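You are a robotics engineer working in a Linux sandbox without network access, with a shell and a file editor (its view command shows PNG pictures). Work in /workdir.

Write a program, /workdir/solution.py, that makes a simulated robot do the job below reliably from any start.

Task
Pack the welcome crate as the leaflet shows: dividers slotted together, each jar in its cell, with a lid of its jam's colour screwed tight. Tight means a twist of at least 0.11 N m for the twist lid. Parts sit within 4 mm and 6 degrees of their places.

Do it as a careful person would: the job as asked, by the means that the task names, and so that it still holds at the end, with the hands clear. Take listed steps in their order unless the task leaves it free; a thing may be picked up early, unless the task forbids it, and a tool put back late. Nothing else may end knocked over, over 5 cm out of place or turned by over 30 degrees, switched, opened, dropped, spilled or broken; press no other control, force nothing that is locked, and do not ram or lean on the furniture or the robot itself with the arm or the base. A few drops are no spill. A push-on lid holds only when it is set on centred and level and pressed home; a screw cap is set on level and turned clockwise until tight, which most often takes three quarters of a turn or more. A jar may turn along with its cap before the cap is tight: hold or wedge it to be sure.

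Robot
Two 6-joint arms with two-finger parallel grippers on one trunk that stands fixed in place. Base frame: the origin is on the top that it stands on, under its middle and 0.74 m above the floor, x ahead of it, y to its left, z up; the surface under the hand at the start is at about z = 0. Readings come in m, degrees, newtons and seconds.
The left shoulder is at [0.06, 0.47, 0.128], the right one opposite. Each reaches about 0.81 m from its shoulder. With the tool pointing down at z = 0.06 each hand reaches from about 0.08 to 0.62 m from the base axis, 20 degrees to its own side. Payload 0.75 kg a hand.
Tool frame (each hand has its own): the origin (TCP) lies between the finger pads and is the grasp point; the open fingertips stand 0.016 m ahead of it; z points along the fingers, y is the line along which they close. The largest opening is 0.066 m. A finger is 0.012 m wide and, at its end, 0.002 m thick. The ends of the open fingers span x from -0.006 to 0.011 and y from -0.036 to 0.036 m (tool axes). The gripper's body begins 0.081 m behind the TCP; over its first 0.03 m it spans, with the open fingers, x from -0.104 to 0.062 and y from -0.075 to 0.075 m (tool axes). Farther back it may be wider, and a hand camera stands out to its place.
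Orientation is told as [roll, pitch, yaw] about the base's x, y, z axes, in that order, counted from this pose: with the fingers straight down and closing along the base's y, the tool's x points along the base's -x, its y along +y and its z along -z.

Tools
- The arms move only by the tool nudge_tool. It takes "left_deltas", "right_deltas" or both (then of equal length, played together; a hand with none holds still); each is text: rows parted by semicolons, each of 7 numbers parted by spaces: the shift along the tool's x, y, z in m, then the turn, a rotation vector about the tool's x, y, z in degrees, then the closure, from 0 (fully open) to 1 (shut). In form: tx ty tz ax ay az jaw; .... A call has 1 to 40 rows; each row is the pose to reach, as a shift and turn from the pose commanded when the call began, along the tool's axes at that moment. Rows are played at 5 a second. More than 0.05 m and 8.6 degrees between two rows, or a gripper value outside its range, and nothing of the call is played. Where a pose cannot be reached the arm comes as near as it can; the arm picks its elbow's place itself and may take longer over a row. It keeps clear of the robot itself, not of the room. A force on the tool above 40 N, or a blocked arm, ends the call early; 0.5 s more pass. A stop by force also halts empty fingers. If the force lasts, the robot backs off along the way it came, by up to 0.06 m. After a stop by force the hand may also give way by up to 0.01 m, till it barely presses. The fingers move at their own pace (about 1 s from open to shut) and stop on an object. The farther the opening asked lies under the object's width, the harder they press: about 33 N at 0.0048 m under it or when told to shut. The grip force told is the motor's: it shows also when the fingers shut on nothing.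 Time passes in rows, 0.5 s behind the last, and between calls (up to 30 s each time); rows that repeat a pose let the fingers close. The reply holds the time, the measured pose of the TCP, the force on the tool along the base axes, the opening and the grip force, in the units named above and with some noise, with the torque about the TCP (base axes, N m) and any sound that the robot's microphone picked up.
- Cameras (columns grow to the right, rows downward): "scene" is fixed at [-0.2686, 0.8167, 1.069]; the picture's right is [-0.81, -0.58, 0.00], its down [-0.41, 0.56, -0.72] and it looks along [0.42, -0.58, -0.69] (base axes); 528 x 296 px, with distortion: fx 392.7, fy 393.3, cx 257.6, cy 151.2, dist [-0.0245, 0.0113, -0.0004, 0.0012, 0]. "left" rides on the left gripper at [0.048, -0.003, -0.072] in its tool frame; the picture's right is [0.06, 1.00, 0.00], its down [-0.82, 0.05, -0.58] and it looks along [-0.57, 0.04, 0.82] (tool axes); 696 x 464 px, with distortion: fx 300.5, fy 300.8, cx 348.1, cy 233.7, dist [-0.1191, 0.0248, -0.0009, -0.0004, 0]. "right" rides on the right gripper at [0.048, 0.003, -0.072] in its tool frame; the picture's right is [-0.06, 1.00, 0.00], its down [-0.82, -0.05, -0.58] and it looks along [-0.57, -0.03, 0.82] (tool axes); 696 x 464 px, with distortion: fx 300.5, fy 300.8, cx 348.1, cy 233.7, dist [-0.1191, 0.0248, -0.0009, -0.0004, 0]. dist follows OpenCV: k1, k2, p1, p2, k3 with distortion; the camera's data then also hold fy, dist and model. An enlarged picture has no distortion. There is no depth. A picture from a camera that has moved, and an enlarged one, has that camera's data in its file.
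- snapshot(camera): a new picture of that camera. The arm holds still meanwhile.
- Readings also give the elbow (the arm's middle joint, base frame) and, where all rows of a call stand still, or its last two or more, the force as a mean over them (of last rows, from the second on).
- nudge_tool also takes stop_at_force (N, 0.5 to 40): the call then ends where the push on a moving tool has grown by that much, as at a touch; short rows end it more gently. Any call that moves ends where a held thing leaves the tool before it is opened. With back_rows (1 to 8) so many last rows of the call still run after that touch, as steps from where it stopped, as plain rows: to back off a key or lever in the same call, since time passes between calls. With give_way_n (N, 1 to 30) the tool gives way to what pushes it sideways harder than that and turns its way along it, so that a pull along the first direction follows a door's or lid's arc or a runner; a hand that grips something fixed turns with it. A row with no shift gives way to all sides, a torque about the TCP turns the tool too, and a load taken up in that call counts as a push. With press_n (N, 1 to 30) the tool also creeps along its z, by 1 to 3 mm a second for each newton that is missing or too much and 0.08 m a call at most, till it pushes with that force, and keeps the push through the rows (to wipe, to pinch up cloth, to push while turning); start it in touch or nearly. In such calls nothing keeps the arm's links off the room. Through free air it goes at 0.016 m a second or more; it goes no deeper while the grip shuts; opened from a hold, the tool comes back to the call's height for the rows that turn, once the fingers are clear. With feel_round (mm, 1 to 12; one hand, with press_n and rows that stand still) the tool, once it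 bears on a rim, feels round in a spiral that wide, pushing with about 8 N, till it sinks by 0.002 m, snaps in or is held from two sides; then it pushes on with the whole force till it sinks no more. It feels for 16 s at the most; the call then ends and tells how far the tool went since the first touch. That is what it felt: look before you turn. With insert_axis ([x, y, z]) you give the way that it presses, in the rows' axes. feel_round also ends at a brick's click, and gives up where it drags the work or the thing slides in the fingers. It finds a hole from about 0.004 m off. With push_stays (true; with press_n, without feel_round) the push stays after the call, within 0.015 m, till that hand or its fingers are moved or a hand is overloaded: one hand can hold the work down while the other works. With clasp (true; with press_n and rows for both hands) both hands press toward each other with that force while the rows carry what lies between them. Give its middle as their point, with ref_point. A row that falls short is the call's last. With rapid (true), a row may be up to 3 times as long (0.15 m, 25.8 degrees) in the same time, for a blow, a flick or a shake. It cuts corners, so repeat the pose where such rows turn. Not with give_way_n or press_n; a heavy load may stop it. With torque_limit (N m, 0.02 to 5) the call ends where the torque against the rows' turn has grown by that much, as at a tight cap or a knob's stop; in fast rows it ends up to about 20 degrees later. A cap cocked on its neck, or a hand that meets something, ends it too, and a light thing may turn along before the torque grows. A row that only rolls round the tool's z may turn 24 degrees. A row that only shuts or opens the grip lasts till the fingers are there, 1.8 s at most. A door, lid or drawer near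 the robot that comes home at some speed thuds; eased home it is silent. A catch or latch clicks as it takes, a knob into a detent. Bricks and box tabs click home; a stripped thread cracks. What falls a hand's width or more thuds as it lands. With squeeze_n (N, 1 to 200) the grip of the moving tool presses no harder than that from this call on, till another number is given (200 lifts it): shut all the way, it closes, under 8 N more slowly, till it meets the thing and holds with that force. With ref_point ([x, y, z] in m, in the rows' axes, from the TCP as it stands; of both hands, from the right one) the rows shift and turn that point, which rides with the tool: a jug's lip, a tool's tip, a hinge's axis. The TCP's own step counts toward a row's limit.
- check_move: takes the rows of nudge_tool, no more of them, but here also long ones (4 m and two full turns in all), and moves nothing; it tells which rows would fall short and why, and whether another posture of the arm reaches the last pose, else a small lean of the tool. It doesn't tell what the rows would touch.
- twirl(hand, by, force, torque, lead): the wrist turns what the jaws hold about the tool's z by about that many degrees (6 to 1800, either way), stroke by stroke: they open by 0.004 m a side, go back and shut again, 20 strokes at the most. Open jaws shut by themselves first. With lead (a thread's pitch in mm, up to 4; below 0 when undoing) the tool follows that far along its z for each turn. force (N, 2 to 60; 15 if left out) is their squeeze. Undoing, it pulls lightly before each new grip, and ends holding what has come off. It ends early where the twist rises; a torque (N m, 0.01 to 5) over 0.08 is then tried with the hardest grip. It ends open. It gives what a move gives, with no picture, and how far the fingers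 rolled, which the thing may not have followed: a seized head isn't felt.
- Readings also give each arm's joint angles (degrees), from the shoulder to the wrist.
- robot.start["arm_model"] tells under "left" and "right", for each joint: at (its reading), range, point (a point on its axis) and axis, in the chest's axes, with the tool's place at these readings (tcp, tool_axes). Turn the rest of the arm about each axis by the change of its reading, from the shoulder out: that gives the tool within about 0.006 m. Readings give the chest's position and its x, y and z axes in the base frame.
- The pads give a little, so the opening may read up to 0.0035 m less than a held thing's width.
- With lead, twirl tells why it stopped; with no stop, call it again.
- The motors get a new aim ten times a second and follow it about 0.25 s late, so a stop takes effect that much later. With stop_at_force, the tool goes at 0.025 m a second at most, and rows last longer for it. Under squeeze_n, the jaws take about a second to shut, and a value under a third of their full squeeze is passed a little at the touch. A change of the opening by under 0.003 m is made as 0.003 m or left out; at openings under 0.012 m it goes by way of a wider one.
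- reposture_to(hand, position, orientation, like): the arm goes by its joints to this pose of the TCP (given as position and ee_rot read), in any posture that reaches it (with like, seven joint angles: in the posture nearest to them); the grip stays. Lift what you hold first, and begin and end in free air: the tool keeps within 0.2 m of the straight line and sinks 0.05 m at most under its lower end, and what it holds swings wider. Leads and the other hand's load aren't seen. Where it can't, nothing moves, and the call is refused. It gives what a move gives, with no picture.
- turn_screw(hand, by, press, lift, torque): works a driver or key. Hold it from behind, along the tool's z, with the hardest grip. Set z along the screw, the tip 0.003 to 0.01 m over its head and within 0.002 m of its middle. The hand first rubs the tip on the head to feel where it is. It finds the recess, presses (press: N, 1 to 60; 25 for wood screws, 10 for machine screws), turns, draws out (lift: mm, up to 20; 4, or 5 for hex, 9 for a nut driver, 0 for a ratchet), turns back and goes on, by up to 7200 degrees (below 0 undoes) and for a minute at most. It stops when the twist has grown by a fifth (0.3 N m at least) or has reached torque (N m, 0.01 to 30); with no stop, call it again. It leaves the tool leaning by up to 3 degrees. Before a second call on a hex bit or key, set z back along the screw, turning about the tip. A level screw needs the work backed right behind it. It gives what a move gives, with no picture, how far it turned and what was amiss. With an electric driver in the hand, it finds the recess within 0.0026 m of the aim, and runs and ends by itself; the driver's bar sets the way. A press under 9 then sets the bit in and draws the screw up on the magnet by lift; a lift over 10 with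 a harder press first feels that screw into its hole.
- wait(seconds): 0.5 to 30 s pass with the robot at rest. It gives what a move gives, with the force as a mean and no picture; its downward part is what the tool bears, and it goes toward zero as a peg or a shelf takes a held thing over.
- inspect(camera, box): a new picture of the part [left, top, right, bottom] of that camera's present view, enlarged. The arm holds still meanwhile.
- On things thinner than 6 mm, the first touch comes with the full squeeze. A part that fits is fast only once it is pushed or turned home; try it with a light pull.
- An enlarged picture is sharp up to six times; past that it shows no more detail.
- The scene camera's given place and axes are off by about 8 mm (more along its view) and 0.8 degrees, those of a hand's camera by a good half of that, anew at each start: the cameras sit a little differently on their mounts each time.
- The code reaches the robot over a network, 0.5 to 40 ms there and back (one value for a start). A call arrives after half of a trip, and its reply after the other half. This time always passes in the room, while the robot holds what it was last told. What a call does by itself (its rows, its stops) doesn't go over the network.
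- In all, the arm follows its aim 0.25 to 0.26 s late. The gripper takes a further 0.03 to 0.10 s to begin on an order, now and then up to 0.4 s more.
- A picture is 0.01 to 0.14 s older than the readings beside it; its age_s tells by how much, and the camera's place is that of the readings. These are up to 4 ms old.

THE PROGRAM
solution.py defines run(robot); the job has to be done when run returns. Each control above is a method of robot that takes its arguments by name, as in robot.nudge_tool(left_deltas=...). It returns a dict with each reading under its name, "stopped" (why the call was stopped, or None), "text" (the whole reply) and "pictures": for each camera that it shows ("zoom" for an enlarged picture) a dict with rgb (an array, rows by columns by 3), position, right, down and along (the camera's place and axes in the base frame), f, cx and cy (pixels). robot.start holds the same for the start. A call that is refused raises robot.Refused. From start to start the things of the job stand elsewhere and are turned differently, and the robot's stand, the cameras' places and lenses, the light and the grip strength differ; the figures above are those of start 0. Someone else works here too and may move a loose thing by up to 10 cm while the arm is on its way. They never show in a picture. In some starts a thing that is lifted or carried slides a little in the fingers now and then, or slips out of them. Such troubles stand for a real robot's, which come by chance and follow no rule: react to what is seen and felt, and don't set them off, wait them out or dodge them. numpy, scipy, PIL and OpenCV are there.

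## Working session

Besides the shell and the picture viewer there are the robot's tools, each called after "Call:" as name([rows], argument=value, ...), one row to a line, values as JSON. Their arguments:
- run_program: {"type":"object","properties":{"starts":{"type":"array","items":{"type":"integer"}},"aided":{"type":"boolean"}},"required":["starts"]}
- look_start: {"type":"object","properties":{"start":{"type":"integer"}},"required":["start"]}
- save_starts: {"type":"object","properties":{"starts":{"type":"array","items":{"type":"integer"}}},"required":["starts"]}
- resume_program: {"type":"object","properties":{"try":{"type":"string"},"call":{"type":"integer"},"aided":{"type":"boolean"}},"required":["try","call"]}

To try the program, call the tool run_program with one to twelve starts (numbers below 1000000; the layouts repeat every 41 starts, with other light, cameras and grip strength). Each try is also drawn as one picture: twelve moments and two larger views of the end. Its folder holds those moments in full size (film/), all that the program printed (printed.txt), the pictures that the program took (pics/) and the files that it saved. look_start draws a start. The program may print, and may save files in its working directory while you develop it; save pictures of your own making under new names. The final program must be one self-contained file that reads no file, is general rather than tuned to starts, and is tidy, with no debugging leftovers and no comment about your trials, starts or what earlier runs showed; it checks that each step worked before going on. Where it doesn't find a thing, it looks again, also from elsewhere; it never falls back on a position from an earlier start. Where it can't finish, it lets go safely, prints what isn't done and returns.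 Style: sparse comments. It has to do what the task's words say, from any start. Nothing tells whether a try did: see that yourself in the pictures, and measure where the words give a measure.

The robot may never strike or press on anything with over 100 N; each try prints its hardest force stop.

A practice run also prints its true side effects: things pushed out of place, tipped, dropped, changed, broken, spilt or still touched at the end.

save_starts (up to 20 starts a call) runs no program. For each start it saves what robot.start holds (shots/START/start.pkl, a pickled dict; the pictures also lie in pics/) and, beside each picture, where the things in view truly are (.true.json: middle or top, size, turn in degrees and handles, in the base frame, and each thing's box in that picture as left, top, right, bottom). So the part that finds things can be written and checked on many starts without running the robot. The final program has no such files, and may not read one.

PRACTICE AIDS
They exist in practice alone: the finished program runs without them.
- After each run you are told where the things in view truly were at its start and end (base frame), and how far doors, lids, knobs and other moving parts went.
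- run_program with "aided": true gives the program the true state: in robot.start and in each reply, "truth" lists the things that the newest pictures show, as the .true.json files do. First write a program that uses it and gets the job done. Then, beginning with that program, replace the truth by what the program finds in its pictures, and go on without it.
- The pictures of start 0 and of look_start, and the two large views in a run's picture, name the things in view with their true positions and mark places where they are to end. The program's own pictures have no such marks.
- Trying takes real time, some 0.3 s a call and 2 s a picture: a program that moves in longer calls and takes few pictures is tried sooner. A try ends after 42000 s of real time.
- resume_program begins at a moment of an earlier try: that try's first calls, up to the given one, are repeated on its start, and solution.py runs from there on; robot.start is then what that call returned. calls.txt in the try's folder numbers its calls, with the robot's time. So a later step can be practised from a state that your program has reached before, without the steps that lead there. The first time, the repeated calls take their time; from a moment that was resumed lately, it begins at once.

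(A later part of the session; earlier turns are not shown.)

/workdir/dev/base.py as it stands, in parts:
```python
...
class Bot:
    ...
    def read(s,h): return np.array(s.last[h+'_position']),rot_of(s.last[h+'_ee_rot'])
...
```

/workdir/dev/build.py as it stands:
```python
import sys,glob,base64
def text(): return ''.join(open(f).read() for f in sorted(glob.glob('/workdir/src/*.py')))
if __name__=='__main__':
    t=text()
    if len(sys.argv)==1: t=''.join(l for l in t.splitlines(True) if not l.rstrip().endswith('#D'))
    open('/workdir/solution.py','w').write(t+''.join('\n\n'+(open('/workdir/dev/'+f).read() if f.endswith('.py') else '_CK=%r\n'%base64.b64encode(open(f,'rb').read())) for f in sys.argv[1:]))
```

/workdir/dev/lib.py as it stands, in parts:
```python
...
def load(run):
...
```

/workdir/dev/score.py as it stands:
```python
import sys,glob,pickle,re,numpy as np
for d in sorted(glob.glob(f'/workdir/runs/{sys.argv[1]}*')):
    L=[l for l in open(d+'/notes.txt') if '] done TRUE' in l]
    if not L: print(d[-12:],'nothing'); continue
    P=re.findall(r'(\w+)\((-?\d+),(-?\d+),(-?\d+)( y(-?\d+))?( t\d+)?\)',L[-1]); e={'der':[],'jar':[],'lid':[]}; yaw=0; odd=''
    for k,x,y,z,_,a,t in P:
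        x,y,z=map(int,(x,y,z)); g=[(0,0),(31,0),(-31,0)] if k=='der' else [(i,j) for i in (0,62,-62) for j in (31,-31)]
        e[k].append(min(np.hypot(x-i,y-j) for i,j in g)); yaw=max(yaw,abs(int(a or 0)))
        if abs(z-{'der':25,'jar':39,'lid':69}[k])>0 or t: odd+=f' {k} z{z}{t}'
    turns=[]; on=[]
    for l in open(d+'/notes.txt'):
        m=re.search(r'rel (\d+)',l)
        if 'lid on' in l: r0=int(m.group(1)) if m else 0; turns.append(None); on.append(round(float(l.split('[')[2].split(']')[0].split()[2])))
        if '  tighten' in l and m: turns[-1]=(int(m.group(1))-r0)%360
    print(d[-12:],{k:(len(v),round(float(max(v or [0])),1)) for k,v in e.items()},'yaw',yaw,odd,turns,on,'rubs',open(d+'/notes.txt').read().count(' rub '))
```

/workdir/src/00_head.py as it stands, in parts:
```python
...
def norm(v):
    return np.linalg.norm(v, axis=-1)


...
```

View /workdir/runs/045_start136/film.png

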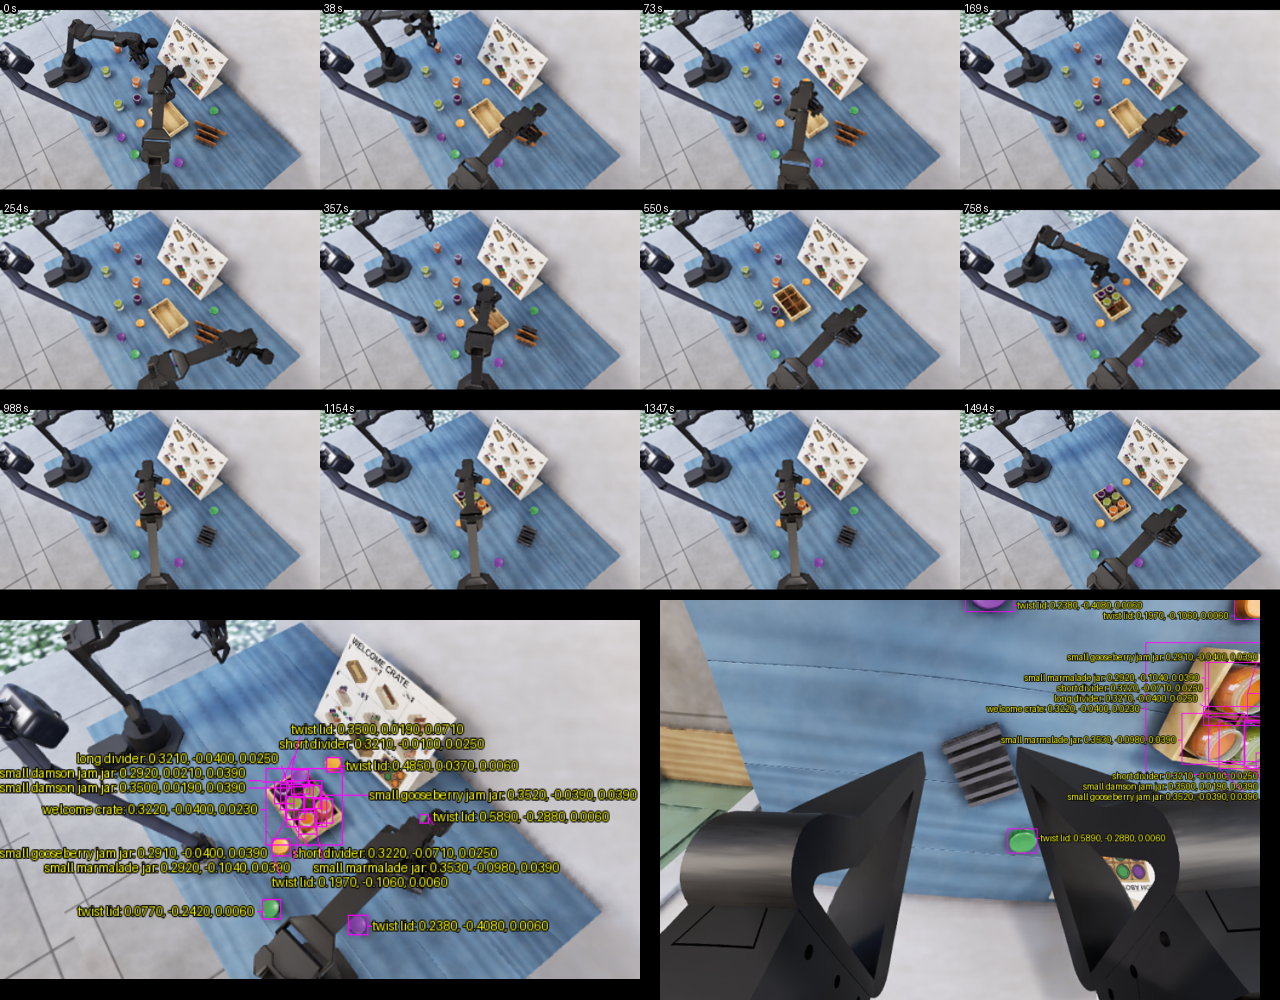

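```bash
cd /workdir && sed -n 712,790p runs/045_start136/calls.txt | awk '{printf "%s %s %s | ", $1,$2,substr($4,1,5)}'; echo; cat dev/trace.py; cat dev/resume.py; python dev/build.py trace.py
```

```text
712 998.7 nudge | 713 999.8 nudge | 714 1000.7 nudge | 715 1001.7 nudge | 716 1002.6 nudge | 717 1003.8 nudge | 718 1004.5 nudge | 719 1005.7 nudge | 720 1006.8 repos | 721 1008.9 nudge | 722 1010.2 nudge | 723 1011.1 nudge | 724 1012.1 nudge | 725 1013.0 nudge | 726 1013.9 nudge | 727 1015.1 nudge | 728 1016.0 nudge | 729 1016.9 nudge | 730 1017.9 nudge | 731 1018.8 nudge | 732 1019.9 nudge | 733 1020.9 nudge | 734 1021.8 nudge | 735 1022.9 nudge | 736 1023.9 nudge | 737 1025.1 nudge | 738 1026.0 nudge | 739 1027.0 nudge | 740 1027.9 nudge | 741 1028.8 nudge | 742 1029.7 nudge | 743 1030.7 nudge | 744 1031.6 nudge | 745 1032.5 nudge | 746 1033.7 nudge | 747 1034.6 nudge | 748 1035.5 nudge | 749 1036.5 nudge | 750 1037.4 nudge | 751 1038.3 nudge | 752 1039.3 nudge | 753 1040.2 nudge | 754 1041.1 nudge | 755 1042.1 nudge | 756 1043.2 nudge | 757 1044.1 nudge | 758 1045.0 nudge | 759 1046.2 nudge | 760 1047.1 nudge | 761 1048.2 nudge | 762 1049.2 nudge | 763 1050.1 nudge | 764 1051.6 nudge | 765 1052.3 nudge | 766 1053.4 nudge | 767 1054.4 repos | 768 1056.6 nudge | 769 1057.7 nudge | 770 1058.6 nudge | 771 1059.5 nudge | 772 1060.5 nudge | 773 1061.4 nudge | 774 1062.3 nudge | 775 1063.3 nudge | 776 1064.2 nudge | 777 1065.1 nudge | 778 1066.1 nudge | 779 1067.2 nudge | 780 1068.1 nudge | 781 1069.1 nudge | 782 1070.0 nudge | 783 1070.9 nudge | 784 1071.9 nudge | 785 1072.9 nudge | 786 1073.8 nudge | 787 1074.9 nudge | 788 1075.9 nudge | 789 1077.0 nudge | 790 1078.0 nudge | 
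import pickle, time, traceback
_inner = run
class _Traced:
    def __init__(s, robot):
        s._r = robot; s.Refused = robot.Refused; s.start = robot.start; s.log = [('start', {}, s._strip(robot.start))]
    def _strip(s, r):
        r = dict(r); r['pictures'] = {c: {k: v for k, v in p.items() if k != 'rgb'} for c, p in r.get('pictures', {}).items()}
        return r
    def __getattr__(s, name):
        def f(**k):
            try: r = getattr(s._r, name)(**k)
            except s.Refused as e:
                s.log.append((name, k, {'refused': str(e)})); raise
            s.log.append((name, k, s._strip(r))); return r
        return f
_T = None; _F = None
def note(*a):
    np.set_printoptions(precision=2, suppress=True, linewidth=200)
    print('[%d]' % (len(_T.log) - 1), *a, file=_F, flush=True)
def truth(name=''):
    for _, _, r in _T.log[::-1]:
        if r.get('truth') is not None: return [t for t in r['truth'] if name in t['name']]
    return []
def true_hold(w, view):
    h = w.hold; P = view.hand @ inverse(h.local); c = apply(P, EZ * h.shape.high[2] / 2)
    T = sorted(truth(h.shape.kind), key=lambda t: norm(t['centre'] - c))
    if not T: return ''
    return 'TRUE %s tilt %s' % (np.round(view.hand[:3, :3].T @ (T[0]['centre'] - c) * 1e3, 1), T[0]['tilt'])
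def true_cell(w, cell):
    c = apply(w.crate.pose, (*cell, 0)); T = [t for t in truth() if norm((t['centre'] - c)[:2]) < .02 and t['centre'][2] > .03]
    j = [t for t in T if 'jar' in t['name']]; l = [t for t in T if 'lid' in t['name']]
    if not (j and l): return ''
    return 'TRUE lid %s t%s jar y%.0f rel %.0f' % (np.round(np.subtract(l[0]['centre'], j[0]['centre']) * 1e3), l[0]['tilt'], j[0]['yaw'], (j[0]['yaw'] - l[0]['yaw']) % 360)
def true_crate():
    c = truth('crate')
    if not c: return ''
    c = c[0]; C = flat(*c['centre'][:2], c['yaw'] * DEG); o = 'TRUE'
    for t in truth():
        if t is not c and norm(np.subtract(t['centre'], c['centre'])[:2]) < .1:
            p = apply(inverse(C), t['centre']) * 1e3; d = 'divider' in t['name']
            o += ' %s(%.0f,%.0f,%.0f%s%s)' % (t['name'][-3:], *p, ' y%.0f' % (wrap((t['yaw'] - c['yaw']) * DEG, np.pi / 2) / DEG) if d else '', ' t%s' % t['tilt'] if t['tilt'] else '')
    return o
import io, base64, zlib
class _P(pickle.Pickler):
    def persistent_id(s, o):
        if isinstance(o, Link): return 'link'
        if isinstance(o, type) and globals().get(o.__name__) is o: return o.__name__
def checkpoint(w):
    f = io.BytesIO(); _P(f, 2).dump(w); open('ck%d.ck' % (len(_T.log) - 1), 'wb').write(zlib.compress(f.getvalue()))
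def restore(robot):
    link = Link(robot); u = pickle.Unpickler(io.BytesIO(zlib.decompress(base64.b64decode(_CK))))
    u.persistent_load = lambda k: link if k == 'link' else globals()[k]
    return u.load()
def run(robot):
    global _T, _F
    _T = _Traced(robot); _F = open('notes.txt', 'w')
    try: _inner(_T)
    except Exception:
        note(traceback.format_exc()); raise
    finally:
        pickle.dump(_T.log, open('log.pkl', 'wb')); _F.close()
def run(robot):
    packer = restore(robot)
    packer.pack(); packer.finish(); print(packer.steps())
```

View /workdir/runs/045_start136/pics/716_right.png

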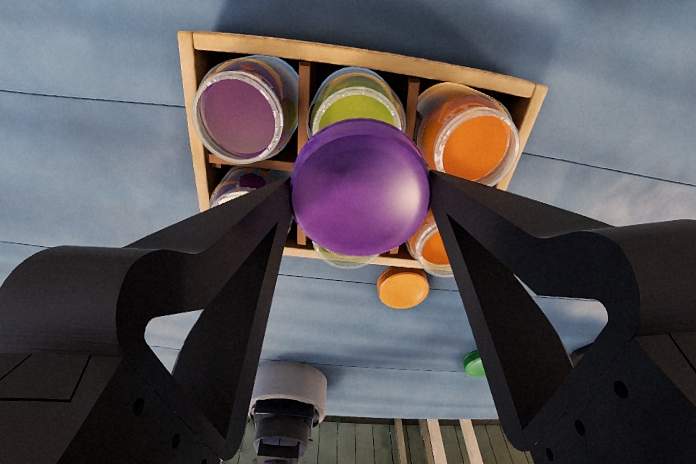

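Call:
run_program(starts=[136,132], aided=true)

```text
start 136: the program ran to its end; ended at 1470 s after 1058 calls; force stops 6, the hardest at 40 N; side effects: none; picture: runs/046_start136/film.png
truly, at the start (base frame, m): welcome crate middle [0.34, -0.175, 0.023], turned 90.0 degrees; long divider middle [0.488, -0.362, 0.027], turned -61.0 degrees; short divider middle [0.453, -0.381, 0.027], turned -61.0 degrees; short divider middle [0.418, -0.401, 0.027], turned -61.0 degrees; small damson jam jar middle [0.429, 0.273, 0.033], turned -156.0 degrees; small damson jam jar middle [0.261, 0.018, 0.033], turned 112.0 degrees; small gooseberry jam jar middle [0.209, 0.308, 0.033], turned -2.0 degrees; small gooseberry jam jar middle [0.152, 0.051, 0.033], turned 16.0 degrees; small marmalade jar middle [0.369, 0.439, 0.033], turned 89.0 degrees; small marmalade jar middle [0.323, 0.127, 0.033], turned -82.0 degrees; twist lid middle [0.066, -0.115, 0.006], turned 81.0 degrees; twist lid middle [0.238, -0.408, 0.006], turned -19.0 degrees; twist lid middle [0.589, -0.288, 0.006], turned 43.0 degrees; twist lid middle [0.077, -0.242, 0.006], turned -29.0 degrees; twist lid middle [0.197, -0.106, 0.006], turned -128.0 degrees; twist lid middle [0.485, 0.037, 0.006], turned 59.0 degrees
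truly, at the end (base frame, m): welcome crate middle [0.338, -0.177, 0.023], turned 90.0 degrees; long divider middle [0.339, -0.177, 0.025], turned 90.0 degrees; short divider middle [0.338, -0.146, 0.025], turned -2.0 degrees; short divider middle [0.339, -0.208, 0.025], turned 0.0 degrees; small damson jam jar middle [0.369, -0.114, 0.039], turned -13.0 degrees; small damson jam jar middle [0.306, -0.116, 0.039], turned 94.0 degrees; small gooseberry jam jar middle [0.31, -0.176, 0.039], turned -38.0 degrees; small gooseberry jam jar middle [0.369, -0.177, 0.039], turned -21.0 degrees; small marmalade jar middle [0.369, -0.24, 0.039], turned -5.0 degrees; small marmalade jar middle [0.309, -0.24, 0.039], turned -131.0 degrees; twist lid middle [0.306, -0.116, 0.069], turned -83.0 degrees; twist lid middle [0.369, -0.114, 0.069], turned -130.0 degrees; twist lid middle [0.369, -0.177, 0.069], turned -74.0 degrees; twist lid middle [0.31, -0.176, 0.069], turned 145.0 degrees; twist lid middle [0.309, -0.24, 0.069], turned 72.0 degrees; twist lid middle [0.369, -0.24, 0.069], turned -117.0 degrees
The crate is packed.

start 132: the program ran to its end; ended at 1451 s after 1063 calls; force stops 0; side effects: none; picture: runs/046_start132/film.png
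truly, at the start (base frame, m): welcome crate middle [0.328, 0.058, 0.023], turned -172.0 degrees; long divider middle [0.517, -0.236, 0.027], turned -118.0 degrees; short divider middle [0.481, -0.218, 0.027], turned -118.0 degrees; short divider middle [0.446, -0.199, 0.027], turned -118.0 degrees; small damson jam jar middle [0.222, 0.438, 0.033], turned 95.0 degrees; small damson jam jar middle [0.27, 0.252, 0.033], turned -52.0 degrees; small gooseberry jam jar middle [0.18, 0.299, 0.033], turned -119.0 degrees; small gooseberry jam jar middle [0.115, 0.103, 0.033], turned -143.0 degrees; small marmalade jar middle [0.206, 0.534, 0.033], turned -117.0 degrees; small marmalade jar middle [0.3, 0.346, 0.033], turned -150.0 degrees; twist lid middle [0.34, -0.108, 0.006], turned 159.0 degrees; twist lid middle [0.092, 0.006, 0.006], turned 155.0 degrees; twist lid middle [0.123, -0.147, 0.006], turned 50.0 degrees; twist lid middle [0.174, -0.013, 0.006], turned -174.0 degrees; twist lid middle [0.22, -0.431, 0.006], turned -68.0 degrees; twist lid middle [0.221, -0.295, 0.006], turned 52.0 degrees
truly, at the end (base frame, m): welcome crate middle [0.327, 0.012, 0.023], turned -168.0 degrees; long divider middle [0.326, 0.012, 0.025], turned -168.0 degrees; short divider middle [0.356, 0.018, 0.025], turned 102.0 degrees; short divider middle [0.296, 0.005, 0.025], turned -77.0 degrees; small damson jam jar middle [0.395, -0.005, 0.039], turned -102.0 degrees; small damson jam jar middle [0.379, 0.056, 0.039], turned -84.0 degrees; small gooseberry jam jar middle [0.32, 0.041, 0.039], turned 179.0 degrees; small gooseberry jam jar middle [0.333, -0.019, 0.039], turned -138.0 degrees; small marmalade jar middle [0.27, -0.031, 0.039], turned 145.0 degrees; small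 marmalade jar middle [0.258, 0.03, 0.039], turned 158.0 degrees; twist lid middle [0.395, -0.005, 0.069], turned -37.0 degrees; twist lid middle [0.379, 0.056, 0.069], turned -30.0 degrees; twist lid middle [0.333, -0.019, 0.069], turned -122.0 degrees; twist lid middle [0.32, 0.041, 0.069], turned 42.0 degrees; twist lid middle [0.27, -0.031, 0.069], turned -173.0 degrees; twist lid middle [0.258, 0.03, 0.069], turned -76.0 degrees
damson jar: the jar has been moved
centring the jars: the fingers missed the lid
centring the jars: the fingers missed the lid
The crate is packed.
```

```bash
cd /workdir && python dev/score.py 046; grep -n -E "CUT|top \[|lid on|tighten [0-9]" runs/046_start136/notes.txt | cut -c1-200 | head -90
```

```text
046_start132 {'der': (3, 1.0), 'jar': (6, 3.2), 'lid': (6, 3.2)} yaw 1  [271, 271, 270, 269, 271, 271] [0, 0, 0, -1, 0, 0] rubs 0
046_start136 {'der': (3, 1.0), 'jar': (6, 3.2), 'lid': (6, 3.2)} yaw 2  [269, 271, 271, 271, 270, 267] [0, 0, 0, 0, 0, 0] rubs 0
140:[359] CUT ['stopped in row 2 (left hand): the force on the tool passed its limit at 40 N (the readings are from after the stop); the commanded pose is now the measured one'] [ 375.28 -103.61  130.
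141:[360] CUT ['stopped in row 1 (left hand): the force on the tool passed its limit at 40 N (the readings are from after the stop); the commanded pose is now the measured one'] [ 372.17 -101.22  107.
142:[362] CUT ['stopped in row 1 (left hand): the force on the tool passed its limit at 40 N (the readings are from after the stop); the commanded pose is now the measured one'] [ 373.05 -103.48  119.
143:[364] CUT ['stopped in row 2 (left hand): the force on the tool passed its limit at 40 N (the readings are from after the stop); the commanded pose is now the measured one'] [ 376.14 -103.47  121.
144:[365] CUT ['stopped in row 1 (left hand): the force on the tool passed its limit at 40 N (the readings are from after the stop); the commanded pose is now the measured one'] [ 372.55 -101.75  109.
145:[371] CUT ['stopped in row 1 (left hand): the force on the tool passed its limit at 40 N (the readings are from after the stop); the commanded pose is now the measured one'] [ 369.9  -103.91  125.
258:[634] lid on [-0.77 -0.23 -0.34] TRUE lid [ 0.  0. 33.] t0 jar y101 rel 268
266:[650] top [ 0.47 -0.72  0.83] Fz 25.0 w 37.6
267:[651]   tighten 260 twist 0.137 0.22 [ 0.37 -0.73  0.82] Fz 22.2 12 TRUE lid [ 0.  0. 30.] t0 jar y99 rel 165
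268:[652]   tighten 268 twist 0.178 0.23 [ 0.68 -1.03  0.72] Fz 23.4 12 TRUE lid [ 0.  0. 30.] t0 jar y98 rel 169
269:[653]   tighten 276 twist 0.133 0.19 [ 0.58 -1.22  0.73] Fz 22.7 12 TRUE lid [ 0.  0. 30.] t0 jar y97 rel 171
270:[654]   tighten 284 twist 0.161 0.23 [ 0.79 -1.42  0.73] Fz 25.4 14 TRUE lid [ 0.  0. 30.] t0 jar y97 rel 174
271:[655]   tighten 292 twist 0.137 0.22 [ 0.7  -1.53  0.62] Fz 28.4 14 TRUE lid [ 0.  0. 30.] t0 jar y96 rel 177
272:[656]   tighten 300 twist 0.137 0.26 [ 0.89 -1.52  0.63] Fz 27.6 14 TRUE lid [ 0.  0. 30.] t0 jar y95 rel 177
273:[657]   tighten 308 twist 0.179 0.24 [ 1.   -1.62  0.63] Fz 26.6 14 TRUE lid [ 0.  0. 30.] t0 jar y94 rel 177
290:[691] lid on [ 1.15 -1.52 -0.41] TRUE lid [ 0.  0. 34.] t1 jar y-5 rel 206
298:[709] top [ 0.45 -0.25  0.93] Fz 32.3 w 36.9
299:[710]   tighten 260 twist 0.090 0.19 [ 0.54 -0.13  0.95] Fz 24.7 12 TRUE lid [ 0.  0. 30.] t0 jar y-10 rel 101
300:[711]   tighten 268 twist 0.158 0.26 [ 0.65 -0.23  0.85] Fz 24.2 12 TRUE lid [ 0.  0. 30.] t0 jar y-11 rel 107
301:[712]   tighten 276 twist 0.129 0.21 [ 0.85 -0.34  0.85] Fz 22.5 12 TRUE lid [ 0.  0. 30.] t0 jar y-11 rel 110
302:[713]   tighten 284 twist 0.191 0.29 [ 0.86 -0.64  0.85] Fz 28.4 14 TRUE lid [ 0.  0. 30.] t0 jar y-12 rel 113
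303:[714]   tighten 292 twist 0.189 0.27 [ 1.06 -0.73  0.76] Fz 29.1 14 TRUE lid [ 0.  0. 30.] t0 jar y-13 rel 116
304:[715]   tighten 300 twist 0.123 0.22 [ 1.16 -0.83  0.77] Fz 26.5 14 TRUE lid [ 0.  0. 30.] t0 jar y-13 rel 117
322:[750] lid on [ 0.3  -0.2  -0.19] TRUE lid [ 0.  0. 34.] t1 jar y-32 rel 266
330:[768] top [-0.51 -0.17  0.88] Fz 24.5 w 37.1
331:[769]   tighten 260 twist 0.126 0.29 [-0.51 -0.16  0.79] Fz 25.7 12 TRUE lid [ 0.  0. 30.] t0 jar y-34 rel 164
332:[770]   tighten 268 twist 0.091 0.21 [-0.3  -0.37  0.79] Fz 24.3 12 TRUE lid [ 0.  0. 30.] t0 jar y-35 rel 168
333:[771]   tighten 276 twist 0.135 0.25 [ 0.2  -0.66  0.89] Fz 22.5 12 TRUE lid [ 0.  0. 30.] t0 jar y-35 rel 170
334:[772]   tighten 284 twist 0.158 0.25 [ 0.31 -0.96  0.69] Fz 29.6 14 TRUE lid [ 0.  0. 30.] t0 jar y-36 rel 173
335:[773]   tighten 292 twist 0.217 0.32 [ 0.31 -0.97  0.7 ] Fz 31.0 14 TRUE lid [ 0.  0. 30.] t0 jar y-37 rel 177
336:[774]   tighten 300 twist 0.213 0.31 [ 0.61 -1.18  0.68] Fz 29.9 14 TRUE lid [ 0.  0. 30.] t0 jar y-38 rel 177
354:[811] lid on [-0.83 -0.68 -0.29] TRUE lid [ 0.  0. 33.] t1 jar y-13 rel 143
362:[825] top [-0.49 -0.64  0.91] Fz 29.6 w 37.0
363:[826]   tighten 260 twist 0.087 0.15 [-0.39 -0.65  0.89] Fz 26.7 12 TRUE lid [ 0.  0. 30.] t0 jar y-17 rel 38
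364:[827]   tighten 268 twist 0.142 0.27 [-0.29 -0.63  0.81] Fz 26.3 12 TRUE lid [ 0.  0. 30.] t0 jar y-17 rel 45
365:[828]   tighten 276 twist 0.136 0.22 [-0.09 -0.63  0.82] Fz 28.1 12 TRUE lid [ 0.  0. 30.] t0 jar y-18 rel 48
366:[829]   tighten 284 twist 0.133 0.25 [ 0.01 -0.93  0.62] Fz 30.5 12 TRUE lid [ 0.  0. 30.] t0 jar y-19 rel 51
367:[830]   tighten 292 twist 0.154 0.28 [-0.08 -1.33  0.62] Fz 24.7 12 TRUE lid [ 0.  0. 30.] t0 jar y-19 rel 54
368:[831]   tighten 300 twist 0.187 0.3 [ 0.03 -1.63  0.83] Fz 29.5 14 TRUE lid [ 0.  0. 30.] t0 jar y-20 rel 54
386:[862] lid on [-0.01  0.72 -0.43] TRUE lid [ 0.  0. 33.] t0 jar y-125 rel 247
393:[878] top [-0.32 -0.09  1.33] Fz 28.9 w 37.5
394:[879]   tighten 234 twist 0.042 0.12 [-0.32 -0.08  1.04] Fz 29.1 12 TRUE lid [ 0.  0. 31.] t0 jar y-127 rel 118
395:[880]   tighten 242 twist 0.044 0.11 [-0.32 -0.2   1.03] Fz 27.9 12 TRUE lid [ 0.  0. 31.] t0 jar y-127 rel 126
396:[881]   tighten 250 twist 0.068 0.14 [-0.32 -0.18  0.94] Fz 26.7 12 TRUE lid [ 0.  0. 30.] t0 jar y-127 rel 134
397:[882]   tighten 258 twist 0.140 0.19 [-0.32 -0.29  0.83] Fz 28.1 12 TRUE lid [ 0.  0. 30.] t0 jar y-128 rel 141
398:[883]   tighten 266 twist 0.151 0.26 [-0.42 -0.29  0.74] Fz 28.0 12 TRUE lid [ 0.  0. 30.] t0 jar y-128 rel 149
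399:[884]   tighten 274 twist 0.114 0.19 [-0.01 -0.49  0.74] Fz 26.1 12 TRUE lid [ 0.  0. 30.] t0 jar y-129 rel 152
400:[885]   tighten 282 twist 0.133 0.18 [ 0.19 -0.57  0.75] Fz 24.7 12 TRUE lid [ 0.  0. 30.] t0 jar y-130 rel 153
401:[886]   tighten 290 twist 0.170 0.29 [ 0.4  -0.96  0.76] Fz 27.5 14 TRUE lid [ 0.  0. 30.] t0 jar y-130 rel 155
402:[887]   tighten 298 twist 0.184 0.25 [ 0.7  -1.38  0.76] Fz 25.2 14 TRUE lid [ 0.  0. 30.] t0 jar y-131 rel 157
430:[961] lid on [-0.03 -0.44  0.25] TRUE lid [ 0. -1. 33.] t0 jar y-2 rel 205
438:[976] top [-0.49 -0.2   0.92] Fz 24.2 w 37.0
439:[977]   tighten 260 twist 0.178 0.28 [-0.5  -0.23  0.79] Fz 25.4 12 TRUE lid [ 0.  0. 30.] t0 jar y-4 rel 102
440:[978]   tighten 268 twist 0.141 0.22 [-0.28 -0.61  0.81] Fz 23.2 12 TRUE lid [ 0.  0. 30.] t0 jar y-4 rel 107
441:[979]   tighten 276 twist 0.183 0.27 [-0.08 -0.72  0.91] Fz 27.9 12 TRUE lid [ 0.  0. 30.] t0 jar y-5 rel 108
442:[980]   tighten 284 twist 0.225 0.33 [ 0.12 -0.92  0.71] Fz 30.5 12 TRUE lid [ 0.  0. 30.] t0 jar y-5 rel 112
```

```bash
cd /workdir && sed -n '/centring the jars/,$p' runs/046_start132/notes.txt | cut -c1-220 | grep -v measure | head -60; sed -n 660,712p runs/045_start136/calls.txt | awk '{printf "%s %s %s | ", $1,$2,substr($4,1,5)}'
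```

```text
[906] ===== centring the jars t 1261.8
[910] offsets [ 1.82 -1.41] None [ 3.14 -2.11] [2.37 1.26] [ 1.17 -1.8 ] [ 1.65 -1.51] TRUE der(1,-0,25 y0) der(-30,0,25 y-1) der(32,-0,25 y1) jar(-59,34,39) jar(-60,-32,39) jar(3,-33,39) jar(2,32,39) jar(64,29,39) jar(6
[913] offsets [ 1.82 -1.41] [3.43 2.11] [ 3.14 -2.11] [2.37 1.26] [ 1.17 -1.8 ] [ 1.65 -1.51] TRUE der(1,-0,25 y0) der(-30,0,25 y-1) der(32,-0,25 y1) jar(-59,34,39) jar(-60,-32,39) jar(3,-33,39) jar(2,32,39) jar(64,29,39
[921]   lower [1.93 1.   1.37] Fz 2.1
[922]   lower [1.83 1.12 2.61] Fz 0.6
[923]   lower [2.13 2.63 3.79] Fz 12.2
[924]   lower [2.03 2.15 4.21] Fz 2.8
[925] TROUBLE centring the jars the fingers missed the lid 
[925] ===== centring the jars t 1285.2
[925] stage [0.32 0.   0.  ] -172.08708930247425 [0.] None
[928] offsets [ 1.84 -1.36] None [ 3.46 -2.24] [2.41 1.29] [ 1.25 -1.84] [ 1.57 -1.39] TRUE der(1,-0,25 y0) der(-30,0,25 y-1) der(32,-0,25 y1) jar(-59,34,39) jar(-60,-32,39) jar(3,-33,39) jar(2,32,39) jar(64,29,39) jar(6
[931] offsets [ 1.84 -1.36] [3.36 2.06] [ 3.46 -2.24] [2.41 1.29] [ 1.25 -1.84] [ 1.57 -1.39] TRUE der(1,-0,25 y0) der(-30,0,25 y-1) der(32,-0,25 y1) jar(-59,34,39) jar(-60,-32,39) jar(3,-33,39) jar(2,32,39) jar(64,29,39
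[941]   lower [-0.13  2.48  0.65] Fz 4.6
[942]   lower [-0.86  3.03 -6.59] Fz -2.3
[943]   lower [-0.59  2.27 -3.  ] Fz 5.4
[949] grab lid left 0 [ 1.99 -2.74  8.74] width 47.5
[955] centred F [-14.6, 28.7, -6.4]
[966]   lower [-0.37 -0.71 -0.58] Fz 3.6
[967]   lower [ 0.16 -0.31 -1.39] Fz 5.5
[968]   lower [ 0.31 -0.5  -1.69] Fz 6.3
[972] grab lid left 0 [ 0.08 -0.4  -0.47] width 46.9
[974] centred F [-11.7, 16.4, 3.0]
[988]   lower [-0.49 -0.09  0.51] Fz 2.7
[989]   lower [-0.84 -0.04 -2.49] Fz 3.3
[990]   lower [-1.01 -0.66 -1.68] Fz 3.2
[996] grab lid right 0 [-0.38 -4.9  -9.54] width 0.0
[999] TROUBLE centring the jars the fingers missed the lid 
[999] ===== centring the jars t 1377.8
[999] stage [0.32 0.   0.  ] -172.10741707441 [0.] None
[1003] offsets [ 1.8  -1.17] [-1.01 -2.43] None [ 2.12 -1.62] [ 1.61 -1.83] [ 1.93 -1.42] TRUE der(1,-0,25 y0) der(-30,0,25 y0) der(33,0,25 y1) jar(-62,29,39) jar(-60,-32,39) jar(1,-30,39) jar(2,30,39) jar(65,30,39) jar(
[1006] offsets [ 1.8  -1.17] [-1.01 -2.43] [0.63 1.27] [ 2.12 -1.62] [ 1.61 -1.83] [ 1.93 -1.42] TRUE der(1,-0,25 y0) der(-30,0,25 y0) der(33,0,25 y1) jar(-62,29,39) jar(-60,-32,39) jar(1,-30,39) jar(2,30,39) jar(65,30,3
[1015]   lower [-0.13 -0.71  1.5 ] Fz 3.9
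[1016]   lower [-0.41 -1.1   1.18] Fz 3.3
[1017]   lower [-0.61 -1.4  -3.47] Fz 3.8
[1023] grab lid right 0 [3.36 3.75 4.08] width 47.0
[1029] centred F [-0.9, -0.5, -10.3]
[1040]   lower [-1.46 -1.29 -5.86] Fz 4.4
[1041]   lower [-0.25 -1.59 -3.17] Fz 5.2
[1042]   lower [-1.14 -1.2  -3.57] Fz 4.2
[1048] grab lid right 0 [-1.11 -0.48 -2.81] width 47.2
[1054] centred F [2.2, 13.1, 18.2]
[1061] offsets [ 1.9  -1.26] [-1.47 -0.42] [0.91 0.98] [ 0.4  -0.39] [ 0.98 -1.77] [ 1.83 -1.36] TRUE der(1,-0,25 y0) der(-30,0,25 y0) der(32,0,25 y1) jar(-63,31,39) jar(-60,-32,39) jar(1,-30,39) jar(1,32,39) jar(65,30,3
[1061] done TRUE der(1,-0,25 y0) der(-30,0,25 y0) der(32,0,25 y1) jar(-63,31,39) jar(-60,-32,39) jar(1,-30,39) jar(1,32,39) jar(65,30,39) jar(64,-32,39) lid(-63,31,69) lid(-60,-32,69) lid(1,32,69) lid(1,-30,69) lid(65,30
660 928.6 nudge | 661 929.6 wait | 662 930.7 nudge | 663 931.8 wait | 664 931.8 snaps | 665 938.1 nudge | 666 939.1 wait | 667 940.1 wait | 668 940.1 snaps | 669 941.3 nudge | 670 942.2 nudge | 671 943.1 nudge | 672 944.1 nudge | 673 945.0 nudge | 674 945.9 nudge | 675 946.9 nudge | 676 947.6 nudge | 677 948.3 nudge | 678 949.0 nudge | 679 950.0 nudge | 680 951.9 nudge | 681 954.0 nudge | 682 956.1 nudge | 683 958.0 nudge | 684 960.0 nudge | 685 962.0 nudge | 686 963.5 nudge | 687 964.5 wait | 688 965.4 nudge | 689 974.0 nudge | 690 976.9 nudge | 691 977.8 nudge | 692 978.9 nudge | 693 979.8 nudge | 694 980.9 nudge | 695 981.9 nudge | 696 982.9 nudge | 697 984.0 nudge | 698 984.9 nudge | 699 985.9 nudge | 700 986.8 nudge | 701 987.7 nudge | 702 988.8 nudge | 703 989.9 nudge | 704 990.8 nudge | 705 991.8 nudge | 706 992.7 nudge | 707 993.8 nudge | 708 994.8 nudge | 709 995.7 nudge | 710 996.6 nudge | 711 997.8 nudge | 712 998.7 nudge | 
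```

```bash
cd /workdir && cat > dev/y1.py <<'EOF'
import pickle,sys,numpy as np
L=pickle.load(open(f'/workdir/runs/{sys.argv[1]}/log.pkl','rb')); a,b=int(sys.argv[2]),int(sys.argv[3]); h={'l':'left','r':'right'}[sys.argv[4]]
np.set_printoptions(precision=1,suppress=True,linewidth=220)
for i in range(a,b+1):
    n,k,r=L[i]
    if f'{h}_position' not in r: print(i,n); continue
    rows=k.get(f'{h}_deltas','').split(';'); last=np.array(rows[-1].split(),float)*[1e3,1e3,1e3,1,1,1,1] if rows[0] else ''
    print(i,n[:5],len(rows),last,'p',np.array(r[f'{h}_position'])*1e3,'q',np.array(r[f'{h}_joint angles'])[[0,1,3,4,5,6]],'F',np.array(r[f'{h}_force']),'STOP' if r['stopped'] else '')
EOF
python dev/y1.py 046_start132 934 957 l; python dev/y1.py 046_start132 980 999 r
```

```text
934 nudge 24 [ -18.9 -439.9  110.2    1.9    2.2   42.2    0.2] p [313.7 -22.6 161. ] q [ 62.6  45.4  32.2   0.6 100.8  13.7] F [ 3.2 -5.3  6.9] 
935 wait 1  p [313.8 -22.7 160.6] q [ 62.6  45.4  32.3   0.6 100.7  13.7] F [ 2.2 -5.1  8.2] 
936 snapshot
937 nudge 2 [-12.6  -3.   45.7   0.    0.    0.1   0.2] p [319.7 -33.8 116.2] q [62.5 48.  36.   0.6 94.4 13.7] F [ 3.  -5.9  7. ] 
938 wait 1  p [319.7 -34.  115.2] q [62.5 48.  36.2  0.6 94.2 13.7] F [ 4.1 -7.4  6. ] 
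939 wait 1  p [319.7 -34.  115.2] q [62.5 48.  36.2  0.6 94.2 13.7] F [ 4.3 -6.7  6.9] 
940 snapshot
941 nudge 1 [ -0.7  -1.  -17.5   0.7  -2.8  -0.1   0.2] p [318.8 -32.7 107.9] q [62.6 47.1 39.4  0.6 91.9 13.5] F [ 15.5 -31.4   4.6] 
942 nudge 1 [ 3.6  1.7 40.3 -0.8  2.8 -0.2  0.2] p [318.1 -32.   88.6] q [62.6 47.  43.2  0.4 88.6 13.5] F [-9.  17.5 -2.3] 
943 nudge 1 [ 0.2  0.7 11.8  0.2  0.  -0.1  0.2] p [318.4 -32.7  80.2] q [62.6 47.3 44.2  0.5 87.2 13.5] F [ 2.3 -6.2  5.4] 
944 nudge 2 [-1.8 -0.7 -5.9  0.  -0.6  0.   0.2] p [318.6 -34.3  78.6] q [62.6 47.3 44.4  0.7 86.5 13.5] F [  5.7 -12.    5.1] 
945 nudge 2 [-0.9 -0.3 -8.5 -0.1 -0.5 -0.1  0.2] p [318.  -33.   83.3] q [62.6 47.3 43.6  0.7 87.8 13.5] F [-10.1  21.6  -6. ] 
946 nudge 2 [-4.1 -1.1  3.2  0.1 -1.  -0.1  0.2] p [320.4 -36.7  85.8] q [62.7 47.4 43.   0.4 87.1 13.9] F [-11.6  25.   -2.9] 
947 nudge 2 [ 8.9  2.9 11.9 -0.2  2.6  0.3  0.2] p [317.6 -32.7  76.1] q [62.7 47.7 44.3  0.6 87.2 13.6] F [-8.8 16.7 -1.7] 
948 nudge 5 [ -1.2  -0.2 -10.2   0.2  -1.2  -0.1   1. ] p [317.  -32.2  74.4] q [62.7 47.6 44.8  0.6 86.9 13.6] F [ 13.5 -26.1   6.7] 
949 wait 1  p [317.  -32.2  74.4] q [62.7 47.6 44.8  0.6 86.9 13.6] F [ 14.2 -26.    6.7] 
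950 nudge 2 [ -5.2   2.9 -23.6   0.6  -2.6  -0.    1. ] p [320.3 -32.3  81.6] q [62.4 47.2 44.   0.5 87.3 13.4] F [ 13.  -26.3  -0.5] 
951 nudge 2 [-0.2 -0.5 14.1 -0.3  0.9 -0.   1. ] p [322.3 -34.3  85.7] q [62.4 47.2 43.3  0.5 87.2 13.4] F [-11.4  23.6  -8.3] 
952 nudge 2 [ 6.3 -0.1 12.7 -0.4  2.  -0.   1. ] p [320.1 -32.9  83.6] q [62.4 47.2 43.6  0.6 87.6 13.4] F [-5.8 11.5 -2.2] 
953 nudge 2 [-2.5  1.3 -9.2  0.2 -1.2 -0.   1. ] p [320.2 -33.1  83.6] q [62.4 47.2 43.6  0.7 87.5 13.4] F [-2.3  1.7 -1.8] 
954 nudge 2 [-0.9  0.3 -4.5  0.  -0.7  0.   1. ] p [321.7 -32.6  84.1] q [62.3 47.2 43.6  0.6 87.5 13.4] F [-4.1  6.9 -3.9] 
955 nudge 2 [-0.5 -2.8 12.1 -0.2  0.8  0.2  1. ] p [322.4 -34.   83. ] q [62.3 47.3 43.7  0.5 86.9 13.3] F [-14.6  28.7  -6.4] 
956 nudge 5 [ 0.   1.7 -8.7  0.2 -0.5 -0.2  0.2] p [322.4 -34.3  87. ] q [62.3 47.3 43.   0.5 87.6 13.3] F [-6.2 10.6 -2.7] 
957 wait 1  p [322.4 -34.3  87. ] q [62.3 47.3 43.   0.5 87.6 13.3] F [-6.3 11.3 -2.6] 
980 nudge 21 [ -98.1  378.6  117.    -2.8    2.  -118.4    0.2] p [378.2 -27.4 165. ] q [ 53.3  44.3  33.6   2.8 102.2 -72.7] F [2.9 3.  5.9] 
981 wait 1  p [378.3 -27.2 164.7] q [ 53.3  44.3  33.6   2.8 102.2 -72.7] F [3.1 3.1 5.3] 
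982 wait 1  p [378.3 -27.2 164.7] q [ 53.3  44.3  33.6   2.8 102.2 -72.7] F [3.7 3.4 5.5] 
983 snapshot
984 nudge 2 [-0.9 -3.2 28.4  1.6 -0.6  0.1  0.2] p [379.8 -22.5 119. ] q [ 53.4  43.8  43.4   2.8  93.  -72.7] F [16.5 20.   4.6] 
985 wait 1  p [380.  -22.5 118.2] q [ 53.4  43.8  43.5   2.8  92.8 -72.7] F [11.1 12.8  2.3] 
986 wait 1  p [380.  -22.5 118.2] q [ 53.4  43.8  43.5   2.8  92.8 -72.7] F [10.9 14.   2.5] 
987 snapshot
988 nudge 1 [ 1.3 -0.3  1.   1.  -0.3  0.1  0.2] p [379.9 -22.6 112.5] q [ 53.4  43.1  45.9   2.9  90.6 -72.7] F [17.  23.5  2.7] 
989 nudge 1 [ 2.1  1.7 38.5 -2.6  0.9  0.2  0.2] p [379.5 -22.4  97.5] q [ 53.4  43.7  47.6   2.8  88.8 -72.7] F [-1.9 -1.1  3.3] 
990 nudge 1 [ -0.6  -1.4 -14.1   2.6  -0.8   0.    0.2] p [379.3 -22.9  86.3] q [ 53.4  43.4  50.2   2.9  86.1 -72.8] F [16.5 22.1  3.2] 
991 nudge 2 [ 0.7 -0.  18.2 -1.8  0.6  0.1  0.2] p [379.5 -22.4  86.6] q [ 53.4  43.3  50.5   2.8  85.8 -72.8] F [1.6 2.6 3.7] 
992 nudge 2 [ 0.8 -0.4  1.6 -0.4  0.2  0.   0.2] p [379.2 -22.8  86.2] q [ 53.4  43.4  50.3   2.8  86.  -72.8] F [-11.7 -16.2  -3.5] 
993 nudge 2 [ 0.8  0.4  0.3 -0.3  0.  -0.   0.2] p [379.6 -23.8  86.1] q [ 53.3  43.7  49.7   2.8  86.8 -73.2] F [-15.1 -19.3  -4. ] 
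994 nudge 2 [ -5.3  -4.2 -28.2   4.1  -1.2   0.1   0.2] p [382.9 -18.3  95. ] q [ 53.4  43.7  48.1   2.8  86.8 -72.8] F [-1.  -2.8 -5.9] 
995 nudge 5 [ 1.1  1.6 11.3 -1.6  0.4  0.1  1. ] p [380.8 -17.5  97.6] q [ 53.6  43.7  47.6   3.   87.5 -72.7] F [ -9.5 -11.1  -4.2] 
996 wait 1  p [380.8 -17.5  97.6] q [ 53.6  43.7  47.6   3.   87.5 -72.7] F [ -9.3 -11.4  -3.4] 
997 nudge 5 [-2.   1.2 -2.5 -0.2 -0.2 -0.1  0.2] p [380.9 -17.6 100.5] q [ 53.6  43.7  47.1   3.   88.  -72.7] F [-11.7 -14.5  -4.5] 
998 wait 1  p [380.9 -17.6 100.5] q [ 53.6  43.7  47.1   3.   88.  -72.7] F [-11.8 -15.4  -6.1] 
999 nudge 2 [ -0.6  -0.2 -31.8  -1.1   0.4  -0.2   0.2] p [381.5 -18.2 139.6] q [ 53.5  44.8  37.6   3.   96.6 -72.7] F [-15.7 -20.8  -6.4] 
```

```bash
cd /workdir && cat > dev/y2.py <<'EOF'
import glob,re,sys,numpy as np
np.set_printoptions(precision=1,suppress=True,linewidth=220)
for d in sorted(sum((glob.glob(f'/workdir/runs/{a}*') for a in sys.argv[1:]),[])):
    G=[];Lo=[];M=[]
    for l in open(d+'/notes.txt'):
        if '] grab' in l: G.append(np.array(l.split('[')[2].split(']')[0].split(),float))
        if '  lower' in l: Lo.append(np.array(l.split('[')[2].split(']')[0].split(),float))
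        if '] top ' in l: M.append(float(l.split('Fz')[1].split()[0]))
    G=np.array(G);Lo=np.array(Lo)
    print(d[-12:],'grab',np.sort(np.linalg.norm(G,axis=1))[-4:],'lower z',np.percentile(Lo[:,2],[0,5,50,95]),'topFz',np.percentile(M,[0,50,100]),len(M), 'cuts',open(d+'/notes.txt').read().count('CUT'))
EOF
python dev/y2.py 044 046 039; grep "grab" runs/046_start132/notes.txt | cut -c1-100
```

```text
[87] grab crate right 0 [1.18 1.41 0.24] width 7.4
[110] grab divider right 0 [ 0.56 -0.18 -0.39] width 5.1
[170] grab divider right 0 [ 0.3   0.77 -1.19] width 5.1
[236] grab divider right 0 [0.68 2.36 2.68] width 5.1
[299] grab jar left 0 [ 0.33 -0.13 -0.13] width 41.2
[347] grab jar left -10 [-0.17  0.83 -0.8 ] width 41.1
[386] grab jar left 0 [-0.22 -0.42  0.16] width 41.1
[423] grab jar left 0 [ 0.08 -0.4  -0.56] width 41.1
[467] grab jar left 0 [ 0.43  0.48 -0.42] width 41.2
[507] grab jar left 0 [ 0.29 -1.24 -0.52] width 41.4
[543] grab lid right 0 [-0.03  0.68  1.35] width 47.9
[600] grab lid left -40 [-0.1   0.65  0.55] width 47.7
[631] grab lid left 0 [ 0.05  0.05 -0.92] width 47.4
[692] grab lid right 0 [-0.74 -0.08 -1.17] width 47.4
[747] grab lid right 0 [ 0.27 -0.28 -0.53] width 47.6
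[811] grab lid right 0 [ 0.85 -0.5  -0.27] width 47.5
[865] grab lid right 0 [ 0.55 -0.63  0.07] width 47.4
[949] grab lid left 0 [ 1.99 -2.74  8.74] width 47.5
[972] grab lid left 0 [ 0.08 -0.4  -0.47] width 46.9
[996] grab lid right 0 [-0.38 -4.9  -9.54] width 0.0
[1023] grab lid right 0 [3.36 3.75 4.08] width 47.0
[1048] grab lid right 0 [-1.11 -0.48 -2.81] width 47.2Traceback (most recent call last):
  File "/workdir/dev/y2.py", line 10, in <module>
    print(d[-12:],'grab',np.sort(np.linalg.norm(G,axis=1))[-4:],'lower z',np.percentile(Lo[:,2],[0,5,50,95]),'topFz',np.percentile(M,[0,50,100]),len(M), 'cuts',open(d+'/notes.txt').read().count('CUT'))
                                                                                                                     ~~~~~~~~~~~~~^^^^^^^^^^^^^^
    return _quantile_unchecked(
        a, q, axis, out, overwrite_input, method, keepdims, weights)
    return _ureduce(a,
                    func=_quantile_ureduce_func,
    ...<5 lines>...
                    overwrite_input=overwrite_input,
                    method=method)
    r = func(a, **kwargs)
    result = _quantile(arr,
                       quantiles=q,
    ...<2 lines>...
                       out=out,
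                       weights=wgt)
    slices_having_nans = np.isnan(arr[-1, ...])
                                  ~~~^^^^^^^^^
IndexError: index -1 is out of bounds for axis 0 with size 0
```

```bash
cd /workdir && sed -i 's/np.percentile(M,/np.percentile(M or [0],/' dev/y2.py && python dev/y2.py 044 046; grep -n -B3 -A3 "reposture" <(python - <<'EOF'
import pickle
L=pickle.load(open('/workdir/runs/046_start132/log.pkl','rb'))
print([(i,k['hand'][0]) for i,(n,k,r) in enumerate(L) if n=='reposture_to'], 'reposture')
EOF
); grep -n -A22 "def packed_grasp" src/65_plan.py
```

```text
044_start200 grab [1.2 1.9 1.9 2.5] lower z [-5.  -2.6 -0.1  2. ] topFz [22.3 29.4 31.3] 8 cuts 2
044_start201 grab [1.2 1.2 1.5 3.8] lower z [-3.4 -2.1  0.1  1.9] topFz [31.8 32.5 33.6] 6 cuts 0
044_start202 grab [1.  1.  1.1 1.7] lower z [-4.6 -2.5  0.   2. ] topFz [18.7 28.6 34.5] 6 cuts 0
044_start203 grab [0.9 1.  1.  1.5] lower z [-3.3 -1.8  0.3  3. ] topFz [21.3 27.8 32.6] 6 cuts 0
044_start205 grab [0.7 0.8 0.8 0.8] lower z [-3.7 -2.5 -0.2  2.1] topFz [20.9 28.6 33.7] 6 cuts 0
044_start206 grab [1.  1.1 1.4 2.1] lower z [-10.2  -2.9   0.1   1.8] topFz [20.5 28.5 32.3] 6 cuts 0
044_start207 grab [0.9 2.  2.1 2.6] lower z [-4.  -2.2  0.5  1.7] topFz [15.9 25.1 27.9] 7 cuts 1
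044_start208 grab [0.9 1.  1.1 1.2] lower z [-4.  -1.8 -0.1  1.8] topFz [23.3 27.9 32.4] 6 cuts 0
044_start209 grab [1.  1.  1.7 2.2] lower z [-2.6 -1.7  0.3  2.1] topFz [24.6 28.8 31.8] 6 cuts 0
044_start210 grab [0.8 0.9 1.1 1.3] lower z [-3.2 -1.7  0.7  2. ] topFz [12.  30.4 32.1] 7 cuts 1
044_start211 grab [1.1 1.5 2.  2.4] lower z [-7.7 -3.4 -0.3  1.6] topFz [22.5 26.7 36.6] 7 cuts 1
/044_start46 grab [1.4 1.7 2.1 2.5] lower z [-3.8 -2.1  0.2  2.6] topFz [14.3 26.4 32.8] 7 cuts 1
046_start132 grab [ 3.6  6.5  9.4 10.7] lower z [-9.5 -3.6  0.3  2.8] topFz [16.1 23.7 31.9] 6 cuts 0
046_start136 grab [2.3 3.7 4.2 4.7] lower z [-9.1 -2.4  0.6  2.9] topFz [24.2 26.9 32.3] 6 cuts 6
1:[(1, 'l'), (3, 'l'), (4, 'r'), (6, 'r'), (26, 'l'), (56, 'r'), (61, 'l'), (66, 'r'), (71, 'l'), (285, 'r'), (530, 'l'), (586, 'r'), (679, 'l'), (933, 'r'), (979, 'l'), (1063, 'r')] reposture
112:    def packed_grasp(self, seat, way):
113-        """A grasp of the lid at seat in the crate, closing about along the way that it has to go."""
114-        grasps = []
115-        for arm, yaw, lean in product(self.free_arms(), YAWS, (0, 10, -10)):
116-            grasps.append(Grasp(arm, EZ * 0.0095, yaw, lean, 0.055, 0.5 * MM))
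117-            grasps[-1].cost += 4 * (unit(way) @ rz(yaw)[:2, 0]) ** 2
118-        for grasp in self.rated(grasps, self.crate.pose @ seat, self.crate, 0.025)[:10]:
119-            T = self.crate.pose @ seat @ grasp.local
120-            if self.allowed(grasp.arm, [backed(T, 0.035), T]):
121-                return grasp
122-        raise Trouble("no hand can get at the jar")
123-
124-    def placements(self, grasp, shape, T, ignore, rise):
125-        """The poses for a held thing at T that its symmetry allows, best first."""
126-        opening = RELEASE["divider" if shape.kind == "divider" else "jar"]
127-        points = np.r_[hand_points(opening), apply(inverse(grasp.local), bulk(shape))]
128-        poses = [T @ flat(0, 0, yaw) for yaw in PLACING_YAWS.get(shape.kind, YAWS)]
129-        costs = [self.rate(grasp.arm, raised(P @ grasp.local, 3 * MM), points, ignore, rise) for P in poses]
130-        return [poses[k] for k in np.argsort(costs) if np.isfinite(costs[k])]
131-
132-    def placement(self, grasp, shape, T, ignore, rise):
133-        for P in self.placements(grasp, shape, T, ignore, rise)[:6]:
134-            if self.allowed(grasp.arm, [raised(P @ grasp.local, rise), P @ grasp.local]):
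```

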